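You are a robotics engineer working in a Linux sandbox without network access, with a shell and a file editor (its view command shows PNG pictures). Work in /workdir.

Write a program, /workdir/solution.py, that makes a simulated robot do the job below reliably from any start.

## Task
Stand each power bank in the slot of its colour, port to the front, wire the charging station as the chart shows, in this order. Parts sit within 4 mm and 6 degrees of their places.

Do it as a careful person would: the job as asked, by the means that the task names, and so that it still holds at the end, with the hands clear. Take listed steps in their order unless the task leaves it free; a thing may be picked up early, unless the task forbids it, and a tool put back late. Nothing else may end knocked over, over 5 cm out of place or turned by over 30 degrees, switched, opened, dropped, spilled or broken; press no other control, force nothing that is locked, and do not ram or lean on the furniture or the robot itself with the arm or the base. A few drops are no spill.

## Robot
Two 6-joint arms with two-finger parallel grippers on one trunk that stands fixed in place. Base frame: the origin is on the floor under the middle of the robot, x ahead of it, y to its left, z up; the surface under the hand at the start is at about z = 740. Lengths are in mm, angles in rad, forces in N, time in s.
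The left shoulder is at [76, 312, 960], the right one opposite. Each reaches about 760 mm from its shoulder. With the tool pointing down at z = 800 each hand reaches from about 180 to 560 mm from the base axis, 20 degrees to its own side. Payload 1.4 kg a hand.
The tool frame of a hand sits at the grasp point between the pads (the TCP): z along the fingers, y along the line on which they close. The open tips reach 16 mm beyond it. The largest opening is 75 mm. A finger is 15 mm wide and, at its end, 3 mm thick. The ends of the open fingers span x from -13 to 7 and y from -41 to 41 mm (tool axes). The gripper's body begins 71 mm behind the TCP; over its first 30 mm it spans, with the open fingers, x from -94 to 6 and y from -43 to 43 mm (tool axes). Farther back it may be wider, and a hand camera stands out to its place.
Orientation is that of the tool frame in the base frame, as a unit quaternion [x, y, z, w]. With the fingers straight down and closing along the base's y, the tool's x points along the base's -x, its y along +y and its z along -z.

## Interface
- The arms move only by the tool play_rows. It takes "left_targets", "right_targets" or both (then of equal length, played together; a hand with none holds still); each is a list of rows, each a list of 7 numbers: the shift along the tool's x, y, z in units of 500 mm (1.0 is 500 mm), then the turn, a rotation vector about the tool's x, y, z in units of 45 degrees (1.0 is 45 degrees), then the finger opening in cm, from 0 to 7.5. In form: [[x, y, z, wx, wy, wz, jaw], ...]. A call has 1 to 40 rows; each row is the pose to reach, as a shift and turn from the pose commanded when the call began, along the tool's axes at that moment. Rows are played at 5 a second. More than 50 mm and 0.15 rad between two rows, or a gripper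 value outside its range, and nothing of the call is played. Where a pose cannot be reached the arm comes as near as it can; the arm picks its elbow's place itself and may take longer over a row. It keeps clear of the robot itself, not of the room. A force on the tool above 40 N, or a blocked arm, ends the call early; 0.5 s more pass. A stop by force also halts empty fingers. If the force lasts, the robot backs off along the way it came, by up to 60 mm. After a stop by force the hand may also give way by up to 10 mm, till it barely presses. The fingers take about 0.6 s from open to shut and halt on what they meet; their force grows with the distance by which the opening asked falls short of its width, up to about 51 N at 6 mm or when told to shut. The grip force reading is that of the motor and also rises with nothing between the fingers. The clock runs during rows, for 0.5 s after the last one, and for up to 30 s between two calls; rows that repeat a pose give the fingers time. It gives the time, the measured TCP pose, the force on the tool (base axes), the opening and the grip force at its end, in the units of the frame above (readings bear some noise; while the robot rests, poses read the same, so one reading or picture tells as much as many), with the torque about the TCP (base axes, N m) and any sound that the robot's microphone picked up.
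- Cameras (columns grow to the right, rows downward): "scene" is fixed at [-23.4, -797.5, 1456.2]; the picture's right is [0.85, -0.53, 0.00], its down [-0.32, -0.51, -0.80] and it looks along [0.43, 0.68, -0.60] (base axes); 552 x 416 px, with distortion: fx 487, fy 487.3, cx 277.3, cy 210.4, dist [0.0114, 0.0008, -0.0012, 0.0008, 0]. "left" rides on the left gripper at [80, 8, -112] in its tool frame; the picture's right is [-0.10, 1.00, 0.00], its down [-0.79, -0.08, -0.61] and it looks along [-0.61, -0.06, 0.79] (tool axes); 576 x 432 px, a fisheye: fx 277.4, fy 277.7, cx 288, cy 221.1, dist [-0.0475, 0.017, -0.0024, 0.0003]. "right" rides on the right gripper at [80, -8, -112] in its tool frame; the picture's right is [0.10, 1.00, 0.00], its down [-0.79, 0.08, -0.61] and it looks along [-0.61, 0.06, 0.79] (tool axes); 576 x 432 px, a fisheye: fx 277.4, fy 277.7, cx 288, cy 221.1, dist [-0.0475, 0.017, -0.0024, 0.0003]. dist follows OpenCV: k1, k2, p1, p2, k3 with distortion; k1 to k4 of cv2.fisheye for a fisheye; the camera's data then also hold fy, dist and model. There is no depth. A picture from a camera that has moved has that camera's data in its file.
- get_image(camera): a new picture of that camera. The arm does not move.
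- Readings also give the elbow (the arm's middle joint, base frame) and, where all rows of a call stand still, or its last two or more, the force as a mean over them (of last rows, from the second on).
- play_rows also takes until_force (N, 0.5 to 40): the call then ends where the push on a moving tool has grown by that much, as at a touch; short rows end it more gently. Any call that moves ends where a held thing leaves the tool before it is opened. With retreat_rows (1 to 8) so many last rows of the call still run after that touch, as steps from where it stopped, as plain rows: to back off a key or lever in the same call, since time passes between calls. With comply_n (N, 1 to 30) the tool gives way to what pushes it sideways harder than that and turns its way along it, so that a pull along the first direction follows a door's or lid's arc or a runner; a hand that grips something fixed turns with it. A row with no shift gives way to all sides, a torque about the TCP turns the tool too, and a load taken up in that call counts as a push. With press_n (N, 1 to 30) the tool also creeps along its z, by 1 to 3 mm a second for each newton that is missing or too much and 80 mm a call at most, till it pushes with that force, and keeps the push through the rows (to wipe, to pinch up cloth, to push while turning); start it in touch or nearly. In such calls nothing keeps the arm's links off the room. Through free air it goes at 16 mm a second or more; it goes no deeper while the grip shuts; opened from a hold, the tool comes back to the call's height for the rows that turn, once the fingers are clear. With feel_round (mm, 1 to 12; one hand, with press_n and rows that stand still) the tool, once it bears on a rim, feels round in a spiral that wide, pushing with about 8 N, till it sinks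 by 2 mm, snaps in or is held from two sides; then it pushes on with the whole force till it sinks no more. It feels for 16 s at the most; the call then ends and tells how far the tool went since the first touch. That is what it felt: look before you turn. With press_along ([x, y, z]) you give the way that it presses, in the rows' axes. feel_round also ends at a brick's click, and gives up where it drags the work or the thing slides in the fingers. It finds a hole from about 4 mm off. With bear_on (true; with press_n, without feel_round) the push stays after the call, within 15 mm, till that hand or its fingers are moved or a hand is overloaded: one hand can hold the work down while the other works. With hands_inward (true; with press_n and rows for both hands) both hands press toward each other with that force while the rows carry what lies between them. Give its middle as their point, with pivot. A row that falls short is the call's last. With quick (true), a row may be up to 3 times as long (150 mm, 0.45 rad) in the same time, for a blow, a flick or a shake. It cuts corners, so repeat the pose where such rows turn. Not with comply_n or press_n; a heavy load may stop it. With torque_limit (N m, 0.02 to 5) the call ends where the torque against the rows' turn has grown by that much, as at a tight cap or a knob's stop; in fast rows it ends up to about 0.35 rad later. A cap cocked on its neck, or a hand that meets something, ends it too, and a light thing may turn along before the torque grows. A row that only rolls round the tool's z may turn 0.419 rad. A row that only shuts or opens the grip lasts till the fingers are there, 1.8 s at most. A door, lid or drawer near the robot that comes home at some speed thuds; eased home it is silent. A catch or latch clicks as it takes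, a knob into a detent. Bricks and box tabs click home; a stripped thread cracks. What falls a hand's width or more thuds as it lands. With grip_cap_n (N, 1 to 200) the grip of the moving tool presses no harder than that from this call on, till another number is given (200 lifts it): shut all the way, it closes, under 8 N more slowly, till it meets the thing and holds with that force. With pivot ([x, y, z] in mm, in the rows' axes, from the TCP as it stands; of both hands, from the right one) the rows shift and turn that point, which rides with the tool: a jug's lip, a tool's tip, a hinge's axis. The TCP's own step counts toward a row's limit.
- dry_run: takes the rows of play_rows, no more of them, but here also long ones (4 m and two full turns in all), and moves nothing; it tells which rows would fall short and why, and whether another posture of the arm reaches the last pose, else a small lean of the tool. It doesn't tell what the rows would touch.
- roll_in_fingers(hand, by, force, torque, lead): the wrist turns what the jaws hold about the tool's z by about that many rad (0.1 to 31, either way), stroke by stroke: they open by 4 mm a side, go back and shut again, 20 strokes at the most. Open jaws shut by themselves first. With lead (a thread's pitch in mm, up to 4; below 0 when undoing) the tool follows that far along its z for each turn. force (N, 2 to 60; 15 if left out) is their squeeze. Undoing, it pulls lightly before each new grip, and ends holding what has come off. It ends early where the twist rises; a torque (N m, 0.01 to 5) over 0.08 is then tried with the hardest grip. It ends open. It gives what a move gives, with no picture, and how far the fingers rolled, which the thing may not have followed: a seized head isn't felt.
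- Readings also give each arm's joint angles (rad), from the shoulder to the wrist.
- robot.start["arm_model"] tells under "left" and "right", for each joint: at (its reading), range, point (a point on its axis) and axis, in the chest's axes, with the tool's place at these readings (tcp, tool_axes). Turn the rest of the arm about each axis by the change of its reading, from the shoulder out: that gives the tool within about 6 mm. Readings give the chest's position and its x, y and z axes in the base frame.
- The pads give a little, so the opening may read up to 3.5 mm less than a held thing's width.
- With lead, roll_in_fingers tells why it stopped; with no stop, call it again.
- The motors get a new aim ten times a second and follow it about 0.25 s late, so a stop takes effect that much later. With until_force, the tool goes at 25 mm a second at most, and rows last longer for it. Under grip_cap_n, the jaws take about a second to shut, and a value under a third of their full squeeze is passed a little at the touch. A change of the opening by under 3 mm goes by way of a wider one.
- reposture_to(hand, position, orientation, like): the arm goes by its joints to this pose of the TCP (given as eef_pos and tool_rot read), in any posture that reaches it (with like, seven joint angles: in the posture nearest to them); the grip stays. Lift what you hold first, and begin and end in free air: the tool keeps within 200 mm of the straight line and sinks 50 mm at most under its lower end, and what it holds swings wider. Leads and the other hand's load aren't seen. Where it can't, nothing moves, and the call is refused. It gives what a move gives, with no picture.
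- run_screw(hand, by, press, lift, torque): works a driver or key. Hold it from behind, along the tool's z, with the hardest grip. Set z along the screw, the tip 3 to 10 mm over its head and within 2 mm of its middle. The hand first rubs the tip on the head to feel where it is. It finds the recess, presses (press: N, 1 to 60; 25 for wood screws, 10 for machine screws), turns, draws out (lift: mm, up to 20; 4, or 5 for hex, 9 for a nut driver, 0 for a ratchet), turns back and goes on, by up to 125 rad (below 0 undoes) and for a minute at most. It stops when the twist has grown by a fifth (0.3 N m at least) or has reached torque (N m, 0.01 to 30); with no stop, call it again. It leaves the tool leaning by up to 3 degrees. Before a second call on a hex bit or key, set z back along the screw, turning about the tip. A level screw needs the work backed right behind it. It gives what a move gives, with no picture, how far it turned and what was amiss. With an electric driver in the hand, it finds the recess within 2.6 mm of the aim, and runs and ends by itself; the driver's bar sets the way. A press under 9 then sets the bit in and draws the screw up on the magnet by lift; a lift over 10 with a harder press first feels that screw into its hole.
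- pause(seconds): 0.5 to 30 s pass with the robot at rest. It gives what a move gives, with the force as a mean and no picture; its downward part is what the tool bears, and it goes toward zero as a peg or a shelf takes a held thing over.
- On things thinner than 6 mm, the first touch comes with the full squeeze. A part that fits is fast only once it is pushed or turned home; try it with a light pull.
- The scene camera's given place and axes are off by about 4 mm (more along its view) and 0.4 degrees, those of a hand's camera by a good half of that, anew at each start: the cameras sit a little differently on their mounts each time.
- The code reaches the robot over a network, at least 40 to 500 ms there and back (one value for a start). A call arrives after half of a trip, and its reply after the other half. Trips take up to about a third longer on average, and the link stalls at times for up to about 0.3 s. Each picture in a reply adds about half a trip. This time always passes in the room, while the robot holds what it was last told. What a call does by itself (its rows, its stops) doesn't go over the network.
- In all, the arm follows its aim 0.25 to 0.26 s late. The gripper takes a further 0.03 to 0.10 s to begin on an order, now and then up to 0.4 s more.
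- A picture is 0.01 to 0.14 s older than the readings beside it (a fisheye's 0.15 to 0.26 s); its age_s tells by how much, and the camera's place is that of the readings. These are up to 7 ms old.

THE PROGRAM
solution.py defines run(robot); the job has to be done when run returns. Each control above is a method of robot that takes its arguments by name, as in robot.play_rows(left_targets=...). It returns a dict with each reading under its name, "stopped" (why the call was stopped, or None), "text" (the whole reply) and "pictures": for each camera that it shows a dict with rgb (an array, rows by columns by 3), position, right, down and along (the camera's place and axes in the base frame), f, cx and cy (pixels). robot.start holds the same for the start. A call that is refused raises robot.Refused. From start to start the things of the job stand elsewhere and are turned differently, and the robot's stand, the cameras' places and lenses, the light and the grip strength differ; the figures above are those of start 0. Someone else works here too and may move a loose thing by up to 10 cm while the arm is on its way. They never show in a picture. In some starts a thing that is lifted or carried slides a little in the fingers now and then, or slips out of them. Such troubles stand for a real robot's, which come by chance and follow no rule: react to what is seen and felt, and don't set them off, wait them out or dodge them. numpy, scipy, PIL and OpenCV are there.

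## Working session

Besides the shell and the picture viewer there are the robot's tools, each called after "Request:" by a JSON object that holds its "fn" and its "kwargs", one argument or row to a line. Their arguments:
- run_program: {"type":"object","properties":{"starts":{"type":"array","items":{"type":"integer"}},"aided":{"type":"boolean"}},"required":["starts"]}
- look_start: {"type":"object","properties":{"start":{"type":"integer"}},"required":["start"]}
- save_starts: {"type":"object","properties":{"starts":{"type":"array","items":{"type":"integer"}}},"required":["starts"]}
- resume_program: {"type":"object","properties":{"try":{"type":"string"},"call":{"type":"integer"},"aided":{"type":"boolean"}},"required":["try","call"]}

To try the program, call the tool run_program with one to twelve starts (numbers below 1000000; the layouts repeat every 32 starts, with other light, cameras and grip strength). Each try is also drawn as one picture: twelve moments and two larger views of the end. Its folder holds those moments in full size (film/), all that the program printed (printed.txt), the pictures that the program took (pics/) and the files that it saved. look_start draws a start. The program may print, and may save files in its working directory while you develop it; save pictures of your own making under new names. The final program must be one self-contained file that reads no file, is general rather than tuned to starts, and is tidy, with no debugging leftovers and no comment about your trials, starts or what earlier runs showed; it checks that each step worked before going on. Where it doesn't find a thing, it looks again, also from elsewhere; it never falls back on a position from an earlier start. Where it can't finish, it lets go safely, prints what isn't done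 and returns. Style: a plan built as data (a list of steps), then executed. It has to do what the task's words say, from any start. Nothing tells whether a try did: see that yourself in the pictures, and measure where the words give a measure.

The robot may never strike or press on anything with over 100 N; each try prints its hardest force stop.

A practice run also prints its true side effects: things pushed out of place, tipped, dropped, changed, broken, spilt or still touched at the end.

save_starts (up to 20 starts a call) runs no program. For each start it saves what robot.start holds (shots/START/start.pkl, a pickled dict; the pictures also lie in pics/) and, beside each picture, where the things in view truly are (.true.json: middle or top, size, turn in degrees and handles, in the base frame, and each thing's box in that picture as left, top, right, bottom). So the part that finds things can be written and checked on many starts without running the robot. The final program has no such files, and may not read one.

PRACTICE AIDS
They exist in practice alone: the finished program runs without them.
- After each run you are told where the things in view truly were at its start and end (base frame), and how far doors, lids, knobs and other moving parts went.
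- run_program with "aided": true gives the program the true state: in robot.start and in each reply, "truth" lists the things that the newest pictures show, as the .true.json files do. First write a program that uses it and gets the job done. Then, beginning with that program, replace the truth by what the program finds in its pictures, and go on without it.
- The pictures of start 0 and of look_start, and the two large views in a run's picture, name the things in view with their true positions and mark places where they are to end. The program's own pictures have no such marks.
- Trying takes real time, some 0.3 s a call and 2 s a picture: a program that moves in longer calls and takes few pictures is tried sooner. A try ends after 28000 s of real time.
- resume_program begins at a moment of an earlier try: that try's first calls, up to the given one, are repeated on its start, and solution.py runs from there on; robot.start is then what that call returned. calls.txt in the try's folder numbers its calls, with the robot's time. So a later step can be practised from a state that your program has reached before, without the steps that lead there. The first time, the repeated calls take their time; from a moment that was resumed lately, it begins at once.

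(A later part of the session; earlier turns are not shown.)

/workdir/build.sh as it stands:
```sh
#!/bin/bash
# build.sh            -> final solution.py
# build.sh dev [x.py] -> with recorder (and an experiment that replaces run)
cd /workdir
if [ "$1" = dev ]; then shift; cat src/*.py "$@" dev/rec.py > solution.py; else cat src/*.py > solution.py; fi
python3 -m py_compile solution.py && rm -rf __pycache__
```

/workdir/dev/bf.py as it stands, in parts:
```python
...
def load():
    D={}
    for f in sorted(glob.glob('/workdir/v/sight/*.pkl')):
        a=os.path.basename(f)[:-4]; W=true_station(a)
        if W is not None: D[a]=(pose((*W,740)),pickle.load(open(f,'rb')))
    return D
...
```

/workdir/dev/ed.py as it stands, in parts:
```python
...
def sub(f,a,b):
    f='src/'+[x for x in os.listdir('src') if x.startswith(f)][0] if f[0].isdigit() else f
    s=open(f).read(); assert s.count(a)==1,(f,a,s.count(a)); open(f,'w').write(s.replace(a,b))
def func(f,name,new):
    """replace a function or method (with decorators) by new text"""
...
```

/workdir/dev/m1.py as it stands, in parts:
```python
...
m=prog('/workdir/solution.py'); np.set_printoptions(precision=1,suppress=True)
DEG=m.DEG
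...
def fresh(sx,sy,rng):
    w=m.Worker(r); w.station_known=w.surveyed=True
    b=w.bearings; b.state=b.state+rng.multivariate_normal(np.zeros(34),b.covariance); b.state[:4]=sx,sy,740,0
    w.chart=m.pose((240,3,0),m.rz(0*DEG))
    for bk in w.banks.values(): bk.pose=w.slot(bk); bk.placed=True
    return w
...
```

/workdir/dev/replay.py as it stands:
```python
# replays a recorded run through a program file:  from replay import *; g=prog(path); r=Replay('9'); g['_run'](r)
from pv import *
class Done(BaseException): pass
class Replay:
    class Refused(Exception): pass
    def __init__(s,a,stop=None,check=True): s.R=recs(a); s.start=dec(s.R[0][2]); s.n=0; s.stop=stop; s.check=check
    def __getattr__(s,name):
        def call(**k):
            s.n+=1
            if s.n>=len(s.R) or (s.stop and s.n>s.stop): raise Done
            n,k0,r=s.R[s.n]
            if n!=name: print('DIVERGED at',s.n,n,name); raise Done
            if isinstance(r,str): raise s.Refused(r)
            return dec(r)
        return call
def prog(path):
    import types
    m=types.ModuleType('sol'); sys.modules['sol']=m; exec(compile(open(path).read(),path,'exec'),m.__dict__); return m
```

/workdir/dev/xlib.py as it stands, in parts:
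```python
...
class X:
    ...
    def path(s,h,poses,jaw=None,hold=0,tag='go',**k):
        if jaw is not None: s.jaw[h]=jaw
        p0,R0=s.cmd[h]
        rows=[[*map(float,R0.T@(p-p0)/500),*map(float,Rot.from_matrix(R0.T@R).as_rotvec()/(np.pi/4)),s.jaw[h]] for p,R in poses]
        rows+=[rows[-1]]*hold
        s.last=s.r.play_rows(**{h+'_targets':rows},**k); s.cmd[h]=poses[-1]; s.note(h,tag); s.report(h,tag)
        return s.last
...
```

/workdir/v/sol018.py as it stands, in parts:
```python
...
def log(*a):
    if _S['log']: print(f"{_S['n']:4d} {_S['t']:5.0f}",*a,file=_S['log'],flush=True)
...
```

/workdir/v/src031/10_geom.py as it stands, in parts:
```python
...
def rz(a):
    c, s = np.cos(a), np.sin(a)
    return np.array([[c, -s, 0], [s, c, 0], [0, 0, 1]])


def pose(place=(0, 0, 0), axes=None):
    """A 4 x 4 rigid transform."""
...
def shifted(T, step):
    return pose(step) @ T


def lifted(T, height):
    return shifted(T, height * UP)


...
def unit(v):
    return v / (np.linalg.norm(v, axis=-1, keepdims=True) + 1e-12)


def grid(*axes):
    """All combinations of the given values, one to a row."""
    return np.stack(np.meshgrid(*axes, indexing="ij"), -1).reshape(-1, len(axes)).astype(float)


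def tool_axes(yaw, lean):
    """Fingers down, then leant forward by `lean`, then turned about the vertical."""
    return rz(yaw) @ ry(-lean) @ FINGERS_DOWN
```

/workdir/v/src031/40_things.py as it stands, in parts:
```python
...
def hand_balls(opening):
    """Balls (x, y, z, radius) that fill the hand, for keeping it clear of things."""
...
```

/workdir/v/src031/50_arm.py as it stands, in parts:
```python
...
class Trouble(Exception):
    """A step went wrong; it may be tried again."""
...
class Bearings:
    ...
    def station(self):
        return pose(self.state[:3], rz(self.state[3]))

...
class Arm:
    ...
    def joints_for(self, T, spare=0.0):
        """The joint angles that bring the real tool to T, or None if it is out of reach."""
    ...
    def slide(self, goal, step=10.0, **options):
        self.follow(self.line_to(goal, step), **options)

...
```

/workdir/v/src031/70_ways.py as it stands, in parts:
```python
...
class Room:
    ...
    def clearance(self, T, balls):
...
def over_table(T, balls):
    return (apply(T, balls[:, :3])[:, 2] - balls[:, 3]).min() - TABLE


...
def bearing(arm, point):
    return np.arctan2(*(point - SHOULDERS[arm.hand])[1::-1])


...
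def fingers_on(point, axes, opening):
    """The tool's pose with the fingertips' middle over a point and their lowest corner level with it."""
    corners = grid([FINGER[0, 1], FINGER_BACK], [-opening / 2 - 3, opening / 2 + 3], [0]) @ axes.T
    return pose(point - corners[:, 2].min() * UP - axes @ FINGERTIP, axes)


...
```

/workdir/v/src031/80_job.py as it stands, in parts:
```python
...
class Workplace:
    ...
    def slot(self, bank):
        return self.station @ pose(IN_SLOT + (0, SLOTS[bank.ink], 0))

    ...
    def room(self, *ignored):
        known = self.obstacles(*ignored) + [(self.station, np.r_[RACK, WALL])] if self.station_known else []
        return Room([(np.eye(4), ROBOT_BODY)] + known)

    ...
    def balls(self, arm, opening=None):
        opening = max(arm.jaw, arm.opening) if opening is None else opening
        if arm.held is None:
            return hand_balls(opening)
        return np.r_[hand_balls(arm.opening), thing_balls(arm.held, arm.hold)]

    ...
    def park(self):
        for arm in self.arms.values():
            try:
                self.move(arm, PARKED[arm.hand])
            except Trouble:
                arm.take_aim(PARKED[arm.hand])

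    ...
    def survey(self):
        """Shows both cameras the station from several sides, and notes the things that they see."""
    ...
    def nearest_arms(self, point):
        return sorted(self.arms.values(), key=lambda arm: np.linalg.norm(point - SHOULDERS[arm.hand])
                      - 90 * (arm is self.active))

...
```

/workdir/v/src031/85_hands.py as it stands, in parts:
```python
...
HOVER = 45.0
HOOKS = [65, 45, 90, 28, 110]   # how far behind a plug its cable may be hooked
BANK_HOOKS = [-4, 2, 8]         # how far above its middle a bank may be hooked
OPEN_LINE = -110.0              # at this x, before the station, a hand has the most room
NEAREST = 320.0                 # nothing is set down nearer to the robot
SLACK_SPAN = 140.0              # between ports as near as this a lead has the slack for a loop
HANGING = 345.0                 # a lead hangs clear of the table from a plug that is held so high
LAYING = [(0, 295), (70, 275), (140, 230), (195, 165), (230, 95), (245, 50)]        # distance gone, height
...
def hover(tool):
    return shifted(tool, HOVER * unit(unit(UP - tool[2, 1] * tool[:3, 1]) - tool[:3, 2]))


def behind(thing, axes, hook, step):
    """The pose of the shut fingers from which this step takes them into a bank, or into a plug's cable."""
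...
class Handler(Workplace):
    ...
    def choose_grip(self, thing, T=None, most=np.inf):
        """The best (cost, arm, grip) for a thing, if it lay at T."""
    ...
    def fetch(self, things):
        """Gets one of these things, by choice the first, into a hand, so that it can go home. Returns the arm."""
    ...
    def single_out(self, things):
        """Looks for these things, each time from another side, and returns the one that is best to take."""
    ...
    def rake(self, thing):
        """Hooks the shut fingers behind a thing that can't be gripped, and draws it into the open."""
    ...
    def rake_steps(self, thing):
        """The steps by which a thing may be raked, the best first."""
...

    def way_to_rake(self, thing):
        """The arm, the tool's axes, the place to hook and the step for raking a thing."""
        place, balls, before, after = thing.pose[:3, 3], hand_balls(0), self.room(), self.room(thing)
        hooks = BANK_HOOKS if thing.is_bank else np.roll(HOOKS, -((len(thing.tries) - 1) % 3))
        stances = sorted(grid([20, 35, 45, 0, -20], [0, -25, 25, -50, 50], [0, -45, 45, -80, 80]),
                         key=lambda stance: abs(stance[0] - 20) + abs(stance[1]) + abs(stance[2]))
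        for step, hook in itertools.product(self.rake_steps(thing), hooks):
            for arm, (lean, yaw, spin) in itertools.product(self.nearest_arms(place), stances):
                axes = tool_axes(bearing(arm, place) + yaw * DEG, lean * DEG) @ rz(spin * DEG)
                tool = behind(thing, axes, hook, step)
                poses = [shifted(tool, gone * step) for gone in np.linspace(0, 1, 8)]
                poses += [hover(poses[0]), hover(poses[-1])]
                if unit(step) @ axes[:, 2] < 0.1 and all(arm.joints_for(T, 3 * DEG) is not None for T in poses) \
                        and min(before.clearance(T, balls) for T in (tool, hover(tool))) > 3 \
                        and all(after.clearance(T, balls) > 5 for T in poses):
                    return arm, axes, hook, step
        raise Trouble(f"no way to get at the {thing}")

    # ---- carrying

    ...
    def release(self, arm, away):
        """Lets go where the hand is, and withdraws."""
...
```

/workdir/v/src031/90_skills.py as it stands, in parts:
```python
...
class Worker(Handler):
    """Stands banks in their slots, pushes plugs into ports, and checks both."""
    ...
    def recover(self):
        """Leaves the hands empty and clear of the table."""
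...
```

```bash
cd /workdir && sed -n '/^def hand_balls/,/^def /p;/^def tool_axes/,/^def /p' src/*.py && sed -n 260,420p src/50_arm.py && cat > dev/m2.py <<'EOF'
from m1 import *
rng=np.random.default_rng(1)
w=fresh(510,-90,rng); arm=w.arms['right']; balls=m.hand_balls(0)
w.bearings.state[19:]=0
for off in (0,-4,-8):
  w.bearings.state[19+3]=off*DEG
  for lean,spin in ((35,0),(45,0),(45,80),(50,45),(50,80),(55,80),(55,-80),(60,80),(55,100),(60,100),(60,-100),(65,100)):
    res=[]
    for spare in (3,1):
      best=0
      for x in range(600,820,3):
        axes=m.tool_axes(0,lean*DEG)@m.rz(spin*DEG); T=m.fingers_on(np.array([x,-300,740.]),axes,0)
        if all(arm.joints_for(t,spare*DEG) is not None for t in (T,m.hover(T))): best=x
      res.append(best)
    print(off,lean,spin,res,'over table %.0f'%m.over_table(T,balls[balls[:,3]>0]))
EOF
cd dev && python3 m2.py
```

```text
def tool_axes(yaw, lean):
    """Fingers down, then leant forward by `lean`, then turned about the vertical."""
    return rz(yaw) @ ry(-lean) @ FINGERS_DOWN


# ---------------------------------------------------------------- pictures

INKS = ["red", "green", "blue", "yellow", "dark", "pale", "metal"]
LEAST_STEP = np.array([0.06, 0.04, 0.05, 0.07, 0.07, 0.03, 0.06])   # of an edge, for each ink


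def ink_maps(rgb):
def hand_balls(opening):
    """Balls (x, y, z, radius) that fill the hand, for keeping it clear of things."""
    balls = [np.c_[grid(np.linspace(-86, -2, 5), np.linspace(-58, 58, 6), [-72, -95]), np.full(60, 9)],
             [(-44, 0, z, 38) for z in (-120, -160, -200, -240)],
             [(x, 0, EYE[2] - 8, 14) for x in (10, 35, 58)], [(*(EYE + [4, 0, -6]), 27)]]
    for z in (16, 11, 6, 0, -8, -16, -26, -38, -50, -62):
        front, thick = (np.interp(-z, -FINGER[:, 0], FINGER[:, i]) for i in (1, 2))
        xs = np.linspace(front, FINGER_BACK, 3 + int(-front / 15))
        ys = np.outer([-1, 1], (opening + 1) / 2 + np.array([0, thick])).ravel()
        balls.append(grid(xs, ys, [z], [0]))
    return np.concatenate(balls)


# ---------------------------------------------------------------- the arms

SHOULDERS = {"left": np.array([60.0, 300, 960]), "right": np.array([60.0, -300, 960])}
UPPER_ARM, FOREARM, WRIST, HAND = 264.0, np.array([245.0, 0, 60]), 74.0, np.array([44, 0, 166.3])
FOREARM_LENGTH, FOREARM_BEND = np.linalg.norm(FOREARM), np.arctan2(FOREARM[2], FOREARM[0])
LOWEST = np.array([-100, -70, 24, -83, -83, -113]) * DEG
HIGHEST = np.array([100, 100, 165, 83, 83, 113]) * DEG
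STRETCHED = 48 * DEG            # with less at the elbow an arm aims badly and misreads forces
STIFFNESS = np.array([80, 80, 80, 10, 10, 10]) * 1000.0             # N mm a radian
FRICTION = np.array([0.43, 0.5, 0.66, 1.08, 1.05, 0.83]) * DEG      # how far a joint trails its aim
LOAD_FRICTION = np.array([0, 0.13, 0.08, 0.3, 0, 0]) * DEG / 1000   # and how much more for a N mm of load
DROOP = np.array([0, 0.03, 0.03, 0.07, 0, 0]) * DEG / 1000          # how far its motor gives way to that load
BANK_WEIGHT = 1.9
WIND_UP = np.array([1.0, 1.5, 1.5, 2.0, 2.0, 2.0]) * DEG            # travel that surely breaks it loose
FLEX = np.array([0.36, 0.07, 0.04, 0.04, 0.12, 0.08])               # a link trails its motor by this part
SAG = np.array([0, 0.1, 0, 0.35, 0, 0]) * DEG / 1000                # a link sags this much for a N mm
OFFSETS = np.array([0.4, 0.6, 0.5, 3.5, 1.5, 2.5]) * DEG            # how far a joint's reading is commonly off
ZERO_POSTURE = np.array([0, 30, 90, 60, 0, 0]) * DEG                # here the tool's place reads true all the same
LEVERS = np.array([450, 450, 380, 260, 180, 50])                    # from each joint to the fingertips


def chain(hand, q):
            count = int(max(np.linalg.norm(step[:3]) / 42, np.linalg.norm(step[3:]) / 0.13)) + 1
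            steps.extend(np.linspace(before, aim, count + 1)[1:])
            before = aim
        steps += [before] * rest
        start = self.joints
        for first in range(0, len(steps), 40):
            origin, batch = chain(self.hand, self.aim)[2], steps[first:first + 40]
            rows = [(offset(origin, chain(self.hand, q)[2]) / np.repeat([500, np.pi / 4], 3)).tolist()
                    + [float(self.jaw) / 10] for q in batch]
            reply = self.link.call("play_rows", **{self.hand + "_targets": rows})
            self.aim = batch[-1]
            if reply["stopped"] or "short by" in reply["text"]:
                for arm in self.link.arms:              # a stop resets the commanded poses of both
                    arm.take_aim(arm.motors)
                raise Trouble(reply["stopped"] or f"the {self.hand} arm fell short")
        self.bearings.loosen(self.hand, np.abs(self.joints - start).max())

    def strain(self, q, force, point):
        """How far the aims must lead the joints at these angles, for a point in the tool's frame to press so."""
        points, axes, tool = chain(self.hand, self.bent(q))
        return np.cross(axes, apply(tool, point) - points) @ force / STIFFNESS

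    def lead(self, q, steps):
        """How far the aims must lead the joints at these angles, for them to move the way of `steps`."""
        load = loads(self.hand, q)
        friction = FRICTION + LOAD_FRICTION * np.abs(load)
        lead = np.where(steps > 0, self.learnt[1] + friction, self.learnt[0] - friction) - DROOP * load
        if self.held is not None and self.held.is_bank:
            lead += self.strain(q, BANK_WEIGHT * UP, self.hold[:3, 3])
        return lead

    def aims_along(self, path):
        """Aims that take the joints through these angles: each joint is led by as much as it trails."""
        before, lead, aims = self.joints, self.aim - self.joints, []
        for q in path:
            lead = np.where(np.abs(q - before) * LEVERS > 0.1, self.lead(q, q - before), lead)
            aims.append(q + lead)
            before = q
        return aims

    def follow(self, path, rest=2, jaw=None, free=True):
        """Takes the joints through these angles. In free air it learns how far they trail."""
        steps = np.diff([self.joints, *path], axis=0)[-5:]
        self.play(self.aims_along(path), rest, jaw)
        surprise = self.aim - self.joints - self.lead(self.joints, steps[-1])
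        steady = (steps * steps[-1] > 0).all(0) & (np.abs(steps.sum(0)) > WIND_UP) & (np.abs(surprise) < 0.8 * DEG)
        if free and rest:
            self.learnt[(steps[-1] > 0).astype(int), range(6)] += 0.25 * surprise * steady

    def reach(self, T):
        q = self.joints_for(T)
        if q is None:
            raise Trouble(f"out of the {self.hand} arm's reach")
        return q

    def line_to(self, goal, step):
        """The joint angles along a straight line to this pose, as far as it is within reach."""
        start = self.tool
        whole = offset(start, goal)
        count = int(max(np.linalg.norm(whole[:3]), 250 * np.linalg.norm(whole[3:])) / step) + 1
        path = [self.joints_for(start @ nudge(whole * (i + 1) / count)) for i in range(count)]
        return [q for q in path if q is not None] or [self.joints]

    def slide(self, goal, step=10.0, **options):
        self.follow(self.line_to(goal, step), **options)

    def stroke(self, goal, way, run_up, beyond):
        """Backs off, then passes through `goal` along `way` in one stroke, with all joints sliding."""
        there = self.reach(goal)
        travel = there - self.reach(shifted(goal, -run_up * way))
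        extra = np.where(travel > 0, 1, -1) * np.maximum(WIND_UP - np.abs(travel), 0)
        start, back = there - travel - extra, []
        left = run_up - (goal[:3, 3] - self.tool[:3, 3]) @ way
        if left > 8:
            back = self.line_to(shifted(self.tool, -0.6 * left * way), 0.4 * left)
        lead = self.lead(there, travel)
        parts = np.linspace(0, 1 + beyond / run_up, int((run_up + beyond) / 4) + 2)[1:]
        self.play(self.aims_along(back + [start, start]) +
                  [there + lead - (1 - part) * travel - max(0, 1 - part / 0.6) * extra for part in parts], 2)

    def shove(self, force, point):
        """A short push with this force, after which the arm goes slack."""
        push = self.joints + self.strain(self.joints, force, apply(inv(self.tool), point))
        with contextlib.suppress(Trouble):              # a hard push may count as a blocked arm
            self.play([push, push, self.joints], 2)

    def rub(self, goal, force):
        """Slides to a pose while the fingertips press down with this force."""
        extra = self.strain(self.joints, -force * UP, FINGERTIP)
        self.play([aim + extra for aim in self.aims_along(self.line_to(goal, 7))], 1)

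    def grip(self, jaw, rest=0):
        self.play([self.aim], rest, jaw)


0 35 0 [702, 702] over table 38
0 45 0 [741, 741] over table 13
0 45 80 [765, 765] over table 16
0 50 45 [765, 768] over table 19
0 50 80 [780, 780] over table 7
0 55 80 [792, 792] over table -2
0 55 -80 [792, 792] over table -2
0 60 80 [801, 801] over table -11
0 55 100 [798, 798] over table -14
0 60 100 [807, 807] over table -24
0 60 -100 [807, 807] over table -24
0 65 100 [813, 813] over table -34
-4 35 0 [702, 702] over table 38
-4 45 0 [741, 741] over table 13
-4 45 80 [765, 765] over table 16
-4 50 45 [765, 768] over table 19
-4 50 80 [780, 780] over table 7
-4 55 80 [792, 792] over table -2
-4 55 -80 [792, 792] over table -2
-4 60 80 [801, 801] over table -11
-4 55 100 [798, 798] over table -14
-4 60 100 [807, 807] over table -24
-4 60 -100 [807, 807] over table -24
-4 65 100 [813, 813] over table -34
-8 35 0 [702, 702] over table 38
-8 45 0 [741, 741] over table 13
-8 45 80 [765, 765] over table 16
-8 50 45 [765, 768] over table 19
-8 50 80 [780, 780] over table 7
-8 55 80 [792, 792] over table -2
-8 55 -80 [792, 792] over table -2
-8 60 80 [801, 801] over table -11
-8 55 100 [798, 798] over table -14
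-8 60 100 [807, 807] over table -24
-8 60 -100 [807, 807] over table -24
-8 65 100 [813, 813] over table -34
```

```bash
cd /workdir && grep -n "^STATION\|^RACK\|^WALL\|^GAPS" -A6 src/40_things.py | head -70; cat > dev/m3.py <<'EOF'
from m1 import *
import itertools,collections
rng=np.random.default_rng(1)
w=fresh(510,-90,rng); arm=w.arms['right']; balls=m.hand_balls(0)
a,b=w.leads['dark']; d=np.r_[rng.normal(0,3,2),0]
a.pose=w.station@m.pose(np.r_[205,-266,5.2]+d,m.rz(81*DEG)); b.pose=w.station@m.pose(np.r_[243,-272,5.2]+d,m.rz(81*DEG))
a.port=b.port='hub IN'
print(a.pose[:3,3], w.rake_steps(a))
for thing in (a,b):
  place=thing.pose[:3,3]; room=w.room(); good=[]
  for step,hook in itertools.product(w.rake_steps(thing),[45,65,90,110,130]):
    for lean,yaw,spin in m.grid([20,28,35,40,45,50],[0,-25,25,-50,50,-70,70],[0,-20,20,-45,45,-80,80]):
        axes=m.tool_axes(m.bearing(arm,place)+yaw*DEG,lean*DEG)@m.rz(spin*DEG)
        if m.unit(step)@axes[:,2]>=0.1: continue
        tool=m.behind(thing,axes,hook,step); poses=[m.shifted(tool,g*step) for g in np.linspace(0,1,8)]; poses+=[m.hover(poses[0]),m.hover(poses[-1])]
        if not all(arm.joints_for(T,3*DEG) is not None for T in poses): continue
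        c=min(room.clearance(T,balls) for T in poses); t=m.over_table(tool,balls[balls[:,3]>0])
        if c>5 and t>8: good.append((step.round().tolist()[:2],hook,int(lean),int(yaw),int(spin),round(c),round(t)))
  print(len(good)); 
  for g in good[:40]: print(g)
EOF
cd dev && time python3 m3.py
```

```text
92:STATION = station_shape()
93-CHART_LEAN = pose(axes=ry(28 * DEG))
94-CHART_BOARD = np.array([[(-2, -210, 0), (6, 210, 318)]], float)
95-CHART_FOOT = np.array([[(0, -210, 0), (175, 210, 3)]], float)
96-CHART_LINES = {"red": (171, 56, 107), "green": (139, 31, 85), "blue": (107, 5, 63),     # a drawn lead's two
97-               "yellow": (-20, -106, 109), "dark": (-46, -172, 72)}                     # ends, and its lowest point
98:GAPS = np.array([[(0, -292, 0), (105, 290, 12)]], float)
99:RACK = np.array([[(-7, 136, 0), (106, 264, 29)]], float)
100:WALL = np.array([[(-600, 630, -100), (900, 900, 900)]], float)
101-TABLE_TOP = np.array([[-225.0, -610], [470, 610]])
102-
103-
104-@dataclass(eq=False)
105-class Thing:
106-    """A bank or a plug, and where it was last seen."""
[ 716.9 -354.   745.2] [array([-91.8, 105.7,   0. ]), array([-55.1,  63.4,   0. ]), array([-120. ,  -72.1,    0. ]), array([-72. , -43.3,   0. ]), array([-138.3,   21.9,    0. ]), array([-83. ,  13.1,   0. ]), array([-122.4,   67.9,    0. ]), array([-73.5,  40.7,   0. ]), array([-137.4,  -26.7,    0. ]), array([-82.5, -16. ,   0. ])]
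2
([-120.0, -72.0], 130, 50, 0, -45, 9, 18)
([-72.0, -43.0], 130, 50, 0, -45, 8, 18)
0
real	0m11.049s
user	0m11.186s
sys	0m0.044s
```

```bash
cd /workdir && cat > dev/m4.py <<'EOF'
# collect surveyed plug places for each layout from dev logs
import glob,re,pickle,collections,numpy as np
L=collections.defaultdict(dict)
for f in sorted(glob.glob('/workdir/runs/0[12]*/log.txt')+glob.glob('/workdir/runs/030*/log.txt')):
    s=int(re.search(r'start(\d+)',f).group(1))%32; t=open(f).read().split('\n')[:40]; d={}; blacks=[]
    for l in t:
        a=re.search(r'station \[([^\]]*)\].*chart \[([^\]]*)\] h(\S+)',l)
        if a: d['st']=np.array(a.group(1).split(),float); d['chart']=np.r_[np.array(a.group(2).split(),float)[:2],float(a.group(3))]
        a=re.search(r'^\s*\d+\s+\d+\s+(\w+ \w+ plug|\w+ bank) \[([^\]]*)\] h(\S+)',l)
        if a:
            v=np.r_[np.array(a.group(2).split(),float),float(a.group(3))]
            if a.group(1).startswith('black'): blacks.append(v)
            else: d[a.group(1)]=v
    if len(blacks)==2: d['black']=blacks
    L[s].update(d)
pickle.dump(dict(L),open('/workdir/dev/layouts.pkl','wb'))
np.set_printoptions(precision=0,suppress=True)
for s in sorted(L):
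    d=L[s]; print(s,d.get('st'),d.get('chart'),'blue',d.get('blue large plug'),d.get('blue small plug'),'black',*d.get('black',[]))
EOF
python3 dev/m4.py
```

```text
0 [462. -40. 740.] [208. -64.   1.] blue [150. 292.   4. -68.] [187. 307.   4. -66.] black [ 128. -387.    5.  113.] [  91. -403.    5.  113.]
1 [461.  59. 740.] [193. -82.  14.] blue [165. 271.   4. -79.] [204. 279.   4. -74.] black [ 142. -354.    5.   73.] [ 181. -364.    5.   72.]
2 [461. 109. 740.] [258.  92.  -0.] blue [184. 189.   4. -67.] [222. 204.   4. -70.] black [ 211. -234.    5.   90.] [ 251. -233.    5.   89.]
3 [462.  10. 740.] [209. -85.  14.] blue [ 157.  290.    4. -116.] [ 192.  271.    4. -120.] black [ 145. -373.    5.  -69.] [ 106. -385.    5.  105.]
4 [511. -41. 740.] [233. -37.   5.] blue None [ 178.  238.    5. -104.] black [ 175. -307.    6.   63.] [ 211. -325.    6.   63.]
5 [461. -40. 740.] [194. -20.   5.] blue [  63.  319.    4. -129.] [  94.  294.    4. -129.] black [ 150. -353.    5.  122.] [ 183. -331.    5.  122.]
6 [511. -40. 740.] [239.  72.   3.] blue None [179. 233.   4. -87.] black [ 131. -359.    5.   51.] [ 164. -383.    5.   37.]
7 [512. -91. 740.] [190. -13.  20.] blue [207. 297.   5. -81.] [247. 302.   5. -80.] black [  63. -324.    6. -111.] [  24. -314.    6.   76.]
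8 [461. -91. 740.] [190. -63.   3.] blue [218. 198.   4. -66.] [254. 214.   4. -65.] black [ 117. -339.    5.   72.] [  78. -326.    5.   69.]
9 [461.  10. 740.] [218.  11.   8.] blue [150. 304.   4. -68.] [188. 317.   4. -71.] black [ 133. -374.    5.  -90.] [ 174. -374.    5.  104.]
10 [461.  60. 740.] [197. -80.   2.] blue [242. 280.   4. -82.] [240. 279.   4. -81.] black [ 163. -327.    5.   91.] [ 123. -330.    5.   91.]
11 [461.  60. 740.] [166. -30.  14.] blue [115. 315.   4. -69.] [152. 328.   4. -71.] black [ 161. -374.    5.   74.] [ 200. -384.    5.   73.]
12 [453. -43. 740.] [188. -50.  15.] blue [184. 302.   5. -65.] [222. 318.   5. -65.] black [ 198. -306.    6.  114.] [ 235. -289.    6.  113.]
13 [511.  60. 740.] [176.  -8.  19.] blue [195. 314.   4. -79.] [235. 321.   4. -79.] black [ 254. -322.    5.   98.] [ 215. -331.    5.   98.]
14 [462.  10. 740.] [193.   2.   8.] blue [178. 300.   4. -56.] [212. 321.   4. -56.] black [ 191. -364.    5.  112.] [ 153. -378.    5.  116.]
15 [451. -38. 740.] [186. -99.  17.] blue [ 181.  282.    5. -100.] [ 221.  274.    5. -103.] black [ 200. -338.    6.   65.] [ 238. -354.    6.   65.]
16 [512. 110. 740.] [185.   6.   0.] blue [158. 296.   4. -83.] [198. 299.   4. -86.] black [ 259. -301.    5.   81.] [ 219. -298.    5.   82.]
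17 [461.  60. 740.] [168.  14.   5.] blue [137. 347.   4. -80.] [176. 357.   4. -74.] black [ 173. -366.    6.   75.] [ 211. -378.    6.   54.]
18 [511.  10. 740.] [240.   4.   8.] blue None [174. 259.   5. -97.] black [ 229. -307.    6.   96.] [ 189. -312.    6.   96.]
19 [512. -40. 740.] [302.  11.   0.] blue [153. 280.   4. -72.] [191. 291.   4. -71.] black [ 224. -364.    5.   79.] [ 185. -357.    5.   74.]
20 [460. 110. 740.] [236.  84.   3.] blue [ 63. 308.   4. -71.] [101. 321.   4. -71.] black [ 202. -332.    5.  113.] [ 239. -315.    5.  113.]
21 [460. 110. 740.] [191. -11.  16.] blue [196. 293.   4. -88.] [236. 293.   4. -87.] black [ 142. -336.    5.  100.] [ 181. -326.    5.  100.]
22 [462. -91. 740.] [ 201. -118.    0.] blue [203. 317.   4. -89.] [243. 317.   4. -88.] black [ 101. -368.    5. -123.] [ 136. -389.    5.   58.]
23 [511. -91. 740.] [172. -11.   9.] blue [ 125.  348.    4. -100.] [ 163.  339.    4. -103.] black [ 251. -270.    5.   80.] [ 211. -264.    5.   80.]
24 [508. -18. 740.] [172.  -6.   6.] blue [173. 326.   4. -70.] [212. 338.   4. -73.] black [  46. -330.    5. -108.] [   8. -328.    5. -107.]
25 [507. -31. 740.] [264. -70.  30.] blue [142. 266.   4. -65.] [179. 282.   4. -64.] black [ 141. -364.    6.  124.] [ 107. -384.    6.  123.]
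26 [455. -41. 740.] [215.  17.  -4.] blue [ 128.  323.    4. -112.] [ 166.  308.    4. -112.] black
27 [448.  63. 740.] [244. -16.  20.] blue [ 140.  351.    5. -113.] [ 177.  335.    5. -113.] black [ 141. -369.    6.  123.] [ 175. -347.    6.  121.]
28 [463.  18. 740.] [195. -85.   8.] blue [ 243.  223.    4. -114.] [ 279.  205.    4. -119.] black [ 198. -378.    5.   87.] [ 159. -377.    5.   87.]
29 [510. -41. 740.] [178.   4.  11.] blue [157. 337.   4. -94.] [197. 335.   4. -95.] black [ 183. -360.    5.   82.] [ 224. -364.    5.   81.]
30 [513.   4. 740.] [224.  21.  -7.] blue [214. 300.   4. -88.] [254. 299.   4. -93.] black [  83. -359.    5.   60.] [ 119. -379.    5.   63.]
31 [461.  14. 740.] [189.  -9. -14.] blue [176. 303.   4. -79.] [216. 310.   4. -75.] black [ 188. -317.    5.   56.] [ 222. -339.    5.   56.]
```

```bash
cd /workdir && cat > dev/m5.py <<'EOF'
from m1 import *
L=pickle.load(open('/workdir/dev/layouts.pkl','rb'))
part=int(sys.argv[1]); only=[int(a) for a in sys.argv[2:]]
def world(s,off):
    d=L[s]; w=m.Worker(r); w.station_known=w.surveyed=True; b=w.bearings
    for k in (7,22): b.state=b.state+b.covariance[:,k]/b.covariance[k,k]*off*DEG
    sx=460 if d['st'][0]<485 else 510; sy=round((d['st'][1]-10)/50)*50+10
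    b.state[:4]=sx,sy,740,0; w.chart=m.pose((*d['chart'][:2],0),m.rz(np.clip(d['chart'][2],-5,20)*DEG))
    for bk in w.banks.values(): bk.pose=w.slot(bk); bk.placed=True
    return w,d
for s in (only or range(32))[part::2]:
    for ink in ('blue','dark'):
        out=[]
        for off in (0,-4,-8):
            w,d=world(s,off); vs=d.get('black',[None,None]) if ink=='dark' else [d.get('blue large plug'),d.get('blue small plug')]
            for p,v,port in zip(w.leads[ink],vs,('hub IN','hub IN') if ink=='dark' else ('hub 3','blue bank')):
                p.port=port
                if v is not None:
                    h=v[3] if (v[3]>0)==(ink=='dark') else v[3]+180
                    p.pose=w.station@m.pose((v[0],v[1],5),m.rz(h*DEG))
            ps=sorted([p for p in w.leads[ink] if p.pose is not None],key=lambda p:p.pose[0,3]); k='-'
            for p in ps[:1]:
                p.tries.append(p.pose[:3,3]); t=time.time(); g=w.choose_grip(p)[0]
                if g<np.inf: k=f'g{g:.0f}'; break
                try: a,axes,hook,step=w.way_to_rake(p); k=f'rake{hook}/{np.arccos(-axes[2,2])/DEG:.0f}({time.time()-t:.0f}s)'
                except m.Trouble: k=f'NONE({time.time()-t:.0f}s)'
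            out.append(k)
        if not all(k[0]=='g' for k in out): print(s,ink,out,flush=True)
EOF
cd dev && (timeout 400 python3 m5.py 0 > /tmp/a0 & timeout 400 python3 m5.py 1 > /tmp/a1; wait); sort -n /tmp/a0 /tmp/a1
```

```text
2 blue ['g3', 'g5', 'rake110/35(4s)']
2 dark ['g5', 'g7', 'rake90/35(0s)']
4 blue ['rake65/45(0s)', 'rake65/45(0s)', 'rake90/45(2s)']
4 dark ['g6', 'g14', 'rake65/45(0s)']
6 blue ['rake65/45(0s)', 'rake65/45(0s)', 'rake90/45(0s)']
7 blue ['rake65/45(0s)', 'rake65/45(0s)', 'rake65/45(0s)']
10 blue ['rake65/45(0s)', 'rake65/45(0s)', 'rake65/45(0s)']
12 dark ['g12', 'rake65/45(0s)', 'rake65/45(0s)']
13 blue ['rake65/45(0s)', 'rake65/45(0s)', 'rake65/45(0s)']
13 dark ['rake65/45(0s)', 'rake65/45(0s)', 'NONE(2s)']
15 blue ['g5', 'g6', 'rake65/35(0s)']
16 blue ['rake65/35(0s)', 'rake65/45(0s)', 'rake65/45(0s)']
16 dark ['rake65/45(0s)', 'rake90/45(0s)', 'rake110/45(0s)']
18 blue ['rake65/45(0s)', 'rake65/45(0s)', 'rake65/45(0s)']
18 dark ['rake65/45(0s)', 'rake65/45(0s)', 'rake110/45(0s)']
19 dark ['rake65/45(0s)', 'rake65/45(0s)', 'rake65/45(0s)']
20 dark ['rake65/35(0s)', 'rake65/45(0s)', 'rake65/45(0s)']
21 blue ['rake65/35(0s)', 'rake65/45(0s)', 'rake65/45(0s)']
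22 blue ['g5', 'g6', 'rake65/45(0s)']
23 blue ['g5', 'g5', 'rake65/35(0s)']
23 dark ['rake110/35(2s)', 'NONE(2s)', 'NONE(2s)']
26 dark ['-', '-', '-']
28 blue ['rake65/45(0s)', 'rake90/45(0s)', 'NONE(2s)']
29 blue ['g7', 'rake65/45(0s)', 'rake65/45(0s)']
29 dark ['rake65/45(0s)', 'rake65/45(0s)', 'rake65/45(0s)']
30 blue ['rake65/45(0s)', 'rake65/45(0s)', 'NONE(2s)']
```

```bash
cd /workdir && python3 - <<'EOF'
import sys; sys.path.insert(0,'/workdir/dev')
from ed import *
sub('85','''HOOKS = [65, 45, 90, 28, 110]   # how far behind a plug its cable may be hooked
BANK_HOOKS = [-4, 2, 8]         # how far above its middle a bank may be hooked
''','''BANK_HOOKS = [-4, 2, 8]         # how far above its middle a bank may be hooked
# For raking, by choice and at the edge of reach: how far behind a plug its cable is hooked; lean, yaw and spin.
RAKINGS = [([65, 45, 90, 28, 110], grid([20, 35, 45, 0, -20], [0, -25, 25, -50, 50], [0, -45, 45, -80, 80])),
           ([65, 90, 110, 130, 150], grid([45, 49, 52, 55], [0, -15, 15, -30, 30], [-30, 30, -45, 45, -60, 60]))]
''')
func('85','way_to_rake','''    def way_to_rake(self, thing):
        """The arm, the tool's axes, the place to hook and the step for raking a thing."""
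        place, balls, before, after = thing.pose[:3, 3], hand_balls(0), self.room(), self.room(thing)
        for hooks, stances in RAKINGS:
            hooks = BANK_HOOKS if thing.is_bank else np.roll(hooks, -((len(thing.tries) - 1) % 3))
            stances = sorted(stances, key=lambda stance: np.abs(stance - [20, 0, 0]).sum())
            for step, hook, arm, (lean, yaw, spin) in itertools.product(self.rake_steps(thing), hooks,
                                                                        self.nearest_arms(place), stances):
                axes = tool_axes(bearing(arm, place) + yaw * DEG, lean * DEG) @ rz(spin * DEG)
                tool = behind(thing, axes, hook, step)
                poses = [shifted(tool, gone * step) for gone in np.linspace(0, 1, 8)]
                poses += [hover(poses[0]), hover(poses[-1])]
                if unit(step) @ axes[:, 2] < 0.1 and all(arm.joints_for(T, 3 * DEG) is not None for T in poses) \\
                        and over_table(tool, balls[balls[:, 3] > 0]) > 7 \\
                        and min(before.clearance(T, balls) for T in (tool, hover(tool))) > 3 \\
                        and all(after.clearance(T, balls) > 5 for T in poses):
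                    return arm, axes, hook, step
        raise Trouble(f"no way to get at the {thing}")
''')
EOF
./build.sh; diff v/src031/85_hands.py src/85_hands.py; sed -i 's/for off in (0,-4,-8):/for off in (0,-4,-6,-8,-10):/' dev/m5.py; cd dev;  (timeout 400 python3 m5.py 0 23 13 28 30 16 18 4 6 > /tmp/a0 & timeout 400 python3 m5.py 1 23 13 28 30 16 18 4 6 > /tmp/a1; wait); sort -n /tmp/a0 /tmp/a1
```

```text
4d3
< HOOKS = [65, 45, 90, 28, 110]   # how far behind a plug its cable may be hooked
5a5,7
> # For raking, by choice and at the edge of reach: how far behind a plug its cable is hooked; lean, yaw and spin.
> RAKINGS = [([65, 45, 90, 28, 110], grid([20, 35, 45, 0, -20], [0, -25, 25, -50, 50], [0, -45, 45, -80, 80])),
>            ([65, 90, 110, 130, 150], grid([45, 49, 52, 55], [0, -15, 15, -30, 30], [-30, 30, -45, 45, -60, 60]))]
273,277c275,279
<         hooks = BANK_HOOKS if thing.is_bank else np.roll(HOOKS, -((len(thing.tries) - 1) % 3))
<         stances = sorted(grid([20, 35, 45, 0, -20], [0, -25, 25, -50, 50], [0, -45, 45, -80, 80]),
<                          key=lambda stance: abs(stance[0] - 20) + abs(stance[1]) + abs(stance[2]))
<         for step, hook in itertools.product(self.rake_steps(thing), hooks):
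<             for arm, (lean, yaw, spin) in itertools.product(self.nearest_arms(place), stances):
---
>         for hooks, stances in RAKINGS:
>             hooks = BANK_HOOKS if thing.is_bank else np.roll(hooks, -((len(thing.tries) - 1) % 3))
>             stances = sorted(stances, key=lambda stance: np.abs(stance - [20, 0, 0]).sum())
>             for step, hook, arm, (lean, yaw, spin) in itertools.product(self.rake_steps(thing), hooks,
>                                                                         self.nearest_arms(place), stances):
282a285
>                         and over_table(tool, balls[balls[:, 3] > 0]) > 7 \
4 blue ['rake65/45(0s)', 'rake65/45(0s)', 'rake110/45(0s)', 'rake90/45(2s)', 'rake90/49(2s)']
4 dark ['g6', 'g14', 'rake65/45(0s)', 'rake65/45(0s)', 'rake65/35(0s)']
6 blue ['rake65/45(0s)', 'rake65/45(0s)', 'rake90/45(0s)', 'rake90/45(0s)', 'rake90/45(0s)']
13 blue ['rake65/45(0s)', 'rake65/45(0s)', 'rake65/45(0s)', 'rake65/45(0s)', 'rake45/45(0s)']
13 dark ['rake65/45(0s)', 'rake65/45(0s)', 'rake28/45(0s)', 'rake65/52(2s)', 'NONE(4s)']
16 blue ['rake65/35(0s)', 'rake65/45(0s)', 'rake65/45(0s)', 'rake65/45(0s)', 'rake65/45(0s)']
16 dark ['rake65/45(0s)', 'rake90/45(0s)', 'rake110/45(0s)', 'rake110/45(0s)', 'rake110/45(1s)']
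18 blue ['rake65/45(0s)', 'rake65/45(0s)', 'rake65/45(0s)', 'rake65/45(0s)', 'rake90/45(0s)']
18 dark ['rake65/45(0s)', 'rake65/45(0s)', 'rake65/45(0s)', 'rake110/45(0s)', 'rake65/45(0s)']
23 blue ['g5', 'g5', 'g6', 'rake65/35(0s)', 'rake65/35(0s)']
23 dark ['rake110/35(2s)', 'rake130/52(7s)', 'rake150/52(5s)', 'rake150/52(4s)', 'NONE(5s)']
28 blue ['rake65/45(0s)', 'rake90/45(0s)', 'rake65/45(1s)', 'rake65/52(2s)', 'rake65/52(3s)']
30 blue ['rake65/45(0s)', 'rake65/45(0s)', 'rake90/45(0s)', 'rake65/52(2s)', 'rake65/52(2s)']
```

```bash
cd /workdir && cat dev/x23.py; cat dev/xlib.py | head -30; grep -n "rake" -B1 -A6 dev/rec.py | head -60; tail -30 dev/rec.py
```

```text
def _run(robot):
    w=restore(robot); w.active=w.arms['left']
    carry_out(w,WIRING[1])
import numpy as np, pickle, os, time
from scipy.spatial.transform import Rotation as Rot
np.set_printoptions(precision=2,suppress=True,linewidth=170)
DOWN=np.diag([-1.,1,-1])
def rx(a): c,s=np.cos(a),np.sin(a); return np.array([[1,0,0],[0,c,-s],[0,s,c]])
def ry(a): c,s=np.cos(a),np.sin(a); return np.array([[c,0,s],[0,1,0],[-s,0,c]])
def rz(a): c,s=np.cos(a),np.sin(a); return np.array([[c,-s,0],[s,c,0],[0,0,1]])
def tool(yaw=0,pitch=0,roll=0): return rz(np.radians(yaw))@rx(np.radians(roll))@ry(-np.radians(pitch))@DOWN
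BASE={'left':np.array([60,300,960.]),'right':np.array([60,-300,960.])}
# canonical joints: azimuth, shoulder, elbow, wrist pitch, wrist swing, roll
def canon(h,q):
    s=1 if h=='right' else -1
    return np.array([s*q[0],q[1],q[3],q[4],-s*(q[5]-np.pi/2),-s*q[6]])
def uncanon(h,c):
    s=1 if h=='right' else -1
    return [s*c[0],c[1],0.,c[2],c[3],np.pi/2-s*c[4],-s*c[5]]
def fk(h,c):
    A=rz(c[0]); R4=A@ry(c[1]+c[2]+c[3]-np.pi)
    w=BASE[h]+A@(np.array([20.,0,0])+ry(c[1])@[0,0,264]+ry(c[1]+c[2]-np.pi/2)@[245,0,60])+R4@[0,0,-74]
    R=R4@rx(c[4])@rz(c[5])@DOWN
    return w+R@[44,0,166.3],R
def ik(h,p,R):
    w=np.array(p)-R@[44,0,166.3]-BASE[h]
    a=np.arctan2(w[1],w[0]); M=rz(-a)@R@DOWN
    phi,b,g=Rot.from_matrix(M).as_euler('YXZ')
    r=np.hypot(w[0],w[1])-20+74*np.sin(phi); z=w[2]+74*np.cos(phi)
    L=np.hypot(245,60); d=np.hypot(r,z)
    cc=(d*d-264**2-L*L)/(2*264*L)
    if abs(cc)>1: return None
    e=np.arccos(cc)
84-_wrap(Worker,'resting_place',after=lambda s,r,arm:log('rest',arm.held,L(s,r@arm.hold),showtool(r)))
85:_wrap(Worker,'way_to_rake',after=lambda s,r,p:log('rake',p,r[0].hand,showtool(pose(axes=r[1])),'hook',r[2],'step',r[3].round()))
86-_wrap(Worker,'lay',lambda s,arm,tool,side:log('lay',side))
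87-_wrap(Worker,'lose',lambda s,t,p:log('lose',t,s.local(p).round()[:2]))
88-_wrap(Worker,'release',lambda s,arm,*a:log('release',arm.held,L(s,arm.tool@arm.hold)))
89-_wrap(Worker,'see_port',after=lambda s,r,v,b:log('see_port',b,r,np.array(spot_port(v,b.ink,s.slot(b)) or ()),'st',_S.get('st'),tru(b)))
90-_wrap(Worker,'see_gap',after=lambda s,r,v,p:log('see_gap',p.port,r and round(r,1),'st',_S.get('st')))
91-_wrap(Worker,'drive_home',lambda s,arm:log('  TOUCH',arm.held.kind,arm.held.port,_S.get('raw'),s.tip_place(arm)[2].round(1)),lambda s,r,arm:log('  AFTER',r,s.tip_place(arm)))
92:for _n in('take','fetch','push_in','move','rake','set_down'): _wrap(Worker,_n)
93-_wrap(Worker,'press_home',lambda s,p:log('press_home',p))
94-_wrap(Worker,'recover',lambda s:log('recover'))
95-_run=run
96-def run(robot):
97-    t=_tm.process_time(); _S['log']=open('log.txt','w'); _S['views']=open('views.pkl','wb')
98-    try: _run(_Rec(robot))
_wrap(Worker,'see_again',after=lambda s,r,v,t:log('see_again',r,L(s,t.pose),_lf(),'st',_S.get('st'),tru(t)))
_wrap(Worker,'close_on',lambda s,arm,t,g:log('close_on',arm.hand,t,showtool(upright(t)[0]@g.tool),'open',round(g.opening),'cost',round(g.cost,1)),lambda s,r,arm,t,*a:log('NO GRIP') if not r else log('holding',arm.opening,'hold',show(inv(pose(FINGERTIP,tool_axes(0,0)))@arm.hold)))
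_wrap(Arm,'stroke',after=lambda s,r,goal,way,*a:log('  stroke miss',(apply(s.tool,FINGERTIP)-apply(goal,FINGERTIP)).round(1),'F',s.reading('contact_force')))
_wrap(Arm,'rub',after=lambda s,r,goal,*a:log('  rub miss',(apply(s.tool,FINGERTIP)-apply(goal,FINGERTIP)).round(1),'F',s.reading('contact_force')))
_wrap(Arm,'grip',after=lambda s,r,jaw,*a:jaw==0 and log('  shut',s.opening))
_wrap(Worker,'see_held',lambda s,arm,v:_S.update(hold=arm.hold),lambda s,r,arm,v:log('see_held',r,_lf(),'change',(offset(_S['hold'],arm.hold)*_D).round(1),'open',arm.opening,'st',_S.get('st')))
_wrap(Worker,'resting_place',after=lambda s,r,arm:log('rest',arm.held,L(s,r@arm.hold),showtool(r)))
_wrap(Worker,'way_to_rake',after=lambda s,r,p:log('rake',p,r[0].hand,showtool(pose(axes=r[1])),'hook',r[2],'step',r[3].round()))
_wrap(Worker,'lay',lambda s,arm,tool,side:log('lay',side))
_wrap(Worker,'lose',lambda s,t,p:log('lose',t,s.local(p).round()[:2]))
_wrap(Worker,'release',lambda s,arm,*a:log('release',arm.held,L(s,arm.tool@arm.hold)))
_wrap(Worker,'see_port',after=lambda s,r,v,b:log('see_port',b,r,np.array(spot_port(v,b.ink,s.slot(b)) or ()),'st',_S.get('st'),tru(b)))
_wrap(Worker,'see_gap',after=lambda s,r,v,p:log('see_gap',p.port,r and round(r,1),'st',_S.get('st')))
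_wrap(Worker,'drive_home',lambda s,arm:log('  TOUCH',arm.held.kind,arm.held.port,_S.get('raw'),s.tip_place(arm)[2].round(1)),lambda s,r,arm:log('  AFTER',r,s.tip_place(arm)))
for _n in('take','fetch','push_in','move','rake','set_down'): _wrap(Worker,_n)
_wrap(Worker,'press_home',lambda s,p:log('press_home',p))
_wrap(Worker,'recover',lambda s:log('recover'))
_run=run
def run(robot):
    t=_tm.process_time(); _S['log']=open('log.txt','w'); _S['views']=open('views.pkl','wb')
    try: _run(_Rec(robot))
    except Exception: print(_tb.format_exc()[-700:]); log(_tb.format_exc())
    log('cpu',round(_tm.process_time()-t))
def restore(robot,cls=None):
    d=_pk.load(open('/workdir/v/snap.pkl','rb')); robot.start={**d['last'],**robot.start}; w=Worker(robot); T=w.things()
    w.bearings.state,w.bearings.covariance=d['b']; w.station_known=w.surveyed=True; w.active=w.arms.get(d['active']); w.bare=d['bare']; w.chart=d['chart']; w.tangled=d['tangled']; w.last_places={T[i]:p for i,p in d['last_places'].items()}
    for t,x in zip(T,d['things']): t.__dict__.update(x)
    for h,x in d['arms'].items(): w.arms[h].__dict__.update(x); w.arms[h].held=None if x['held'] is None else T[x['held']]
    return w
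def sound(r): return [l for l in r['text'].split('\n') if not l.startswith(('left_','right_','chest','time','left joints','right joints'))]
```

```bash
cd /workdir && cat > dev/x24.py <<'EOF'
def run(robot):
    global RAKINGS
    w=Worker(robot); w.survey(); full=RAKINGS
    for ink in ('dark','blue'):
        lead=w.leads[ink]
        for p,port in zip(lead,('hub IN','hub IN') if ink=='dark' else ('hub 3','blue bank')): p.port=port
        try:
            t=w.single_out(lead)
            if t.pose[0,3]<655: print(ink,'near'); continue
            st=full[1][1]; st=st[st[:,0]>=52]
            RAKINGS=[([150,130] if ink=='dark' and w.station[1,3]<-60 else full[1][0],st)]
            t.tries.append(t.pose[:3,3]); before=t.pose[:3,3].copy()
            try: w.rake(t)
            finally: RAKINGS=full
            t=w.single_out(lead); print(ink,before.round(),'->',[p.pose[:3,3].round() for p in lead if p.pose is not None])
            arm=w.fetch(lead); print('  fetched',len(lead[0].tries)+len(lead[1].tries))
            arm.slide(lifted(arm.tool,-28),5,free=False); w.release(arm,hover(arm.tool))
        except Trouble as e: print(ink,'Trouble',e); w.recover()
    w.park()
EOF
./build.sh dev dev/x24.py
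```

```text
(no output)
```

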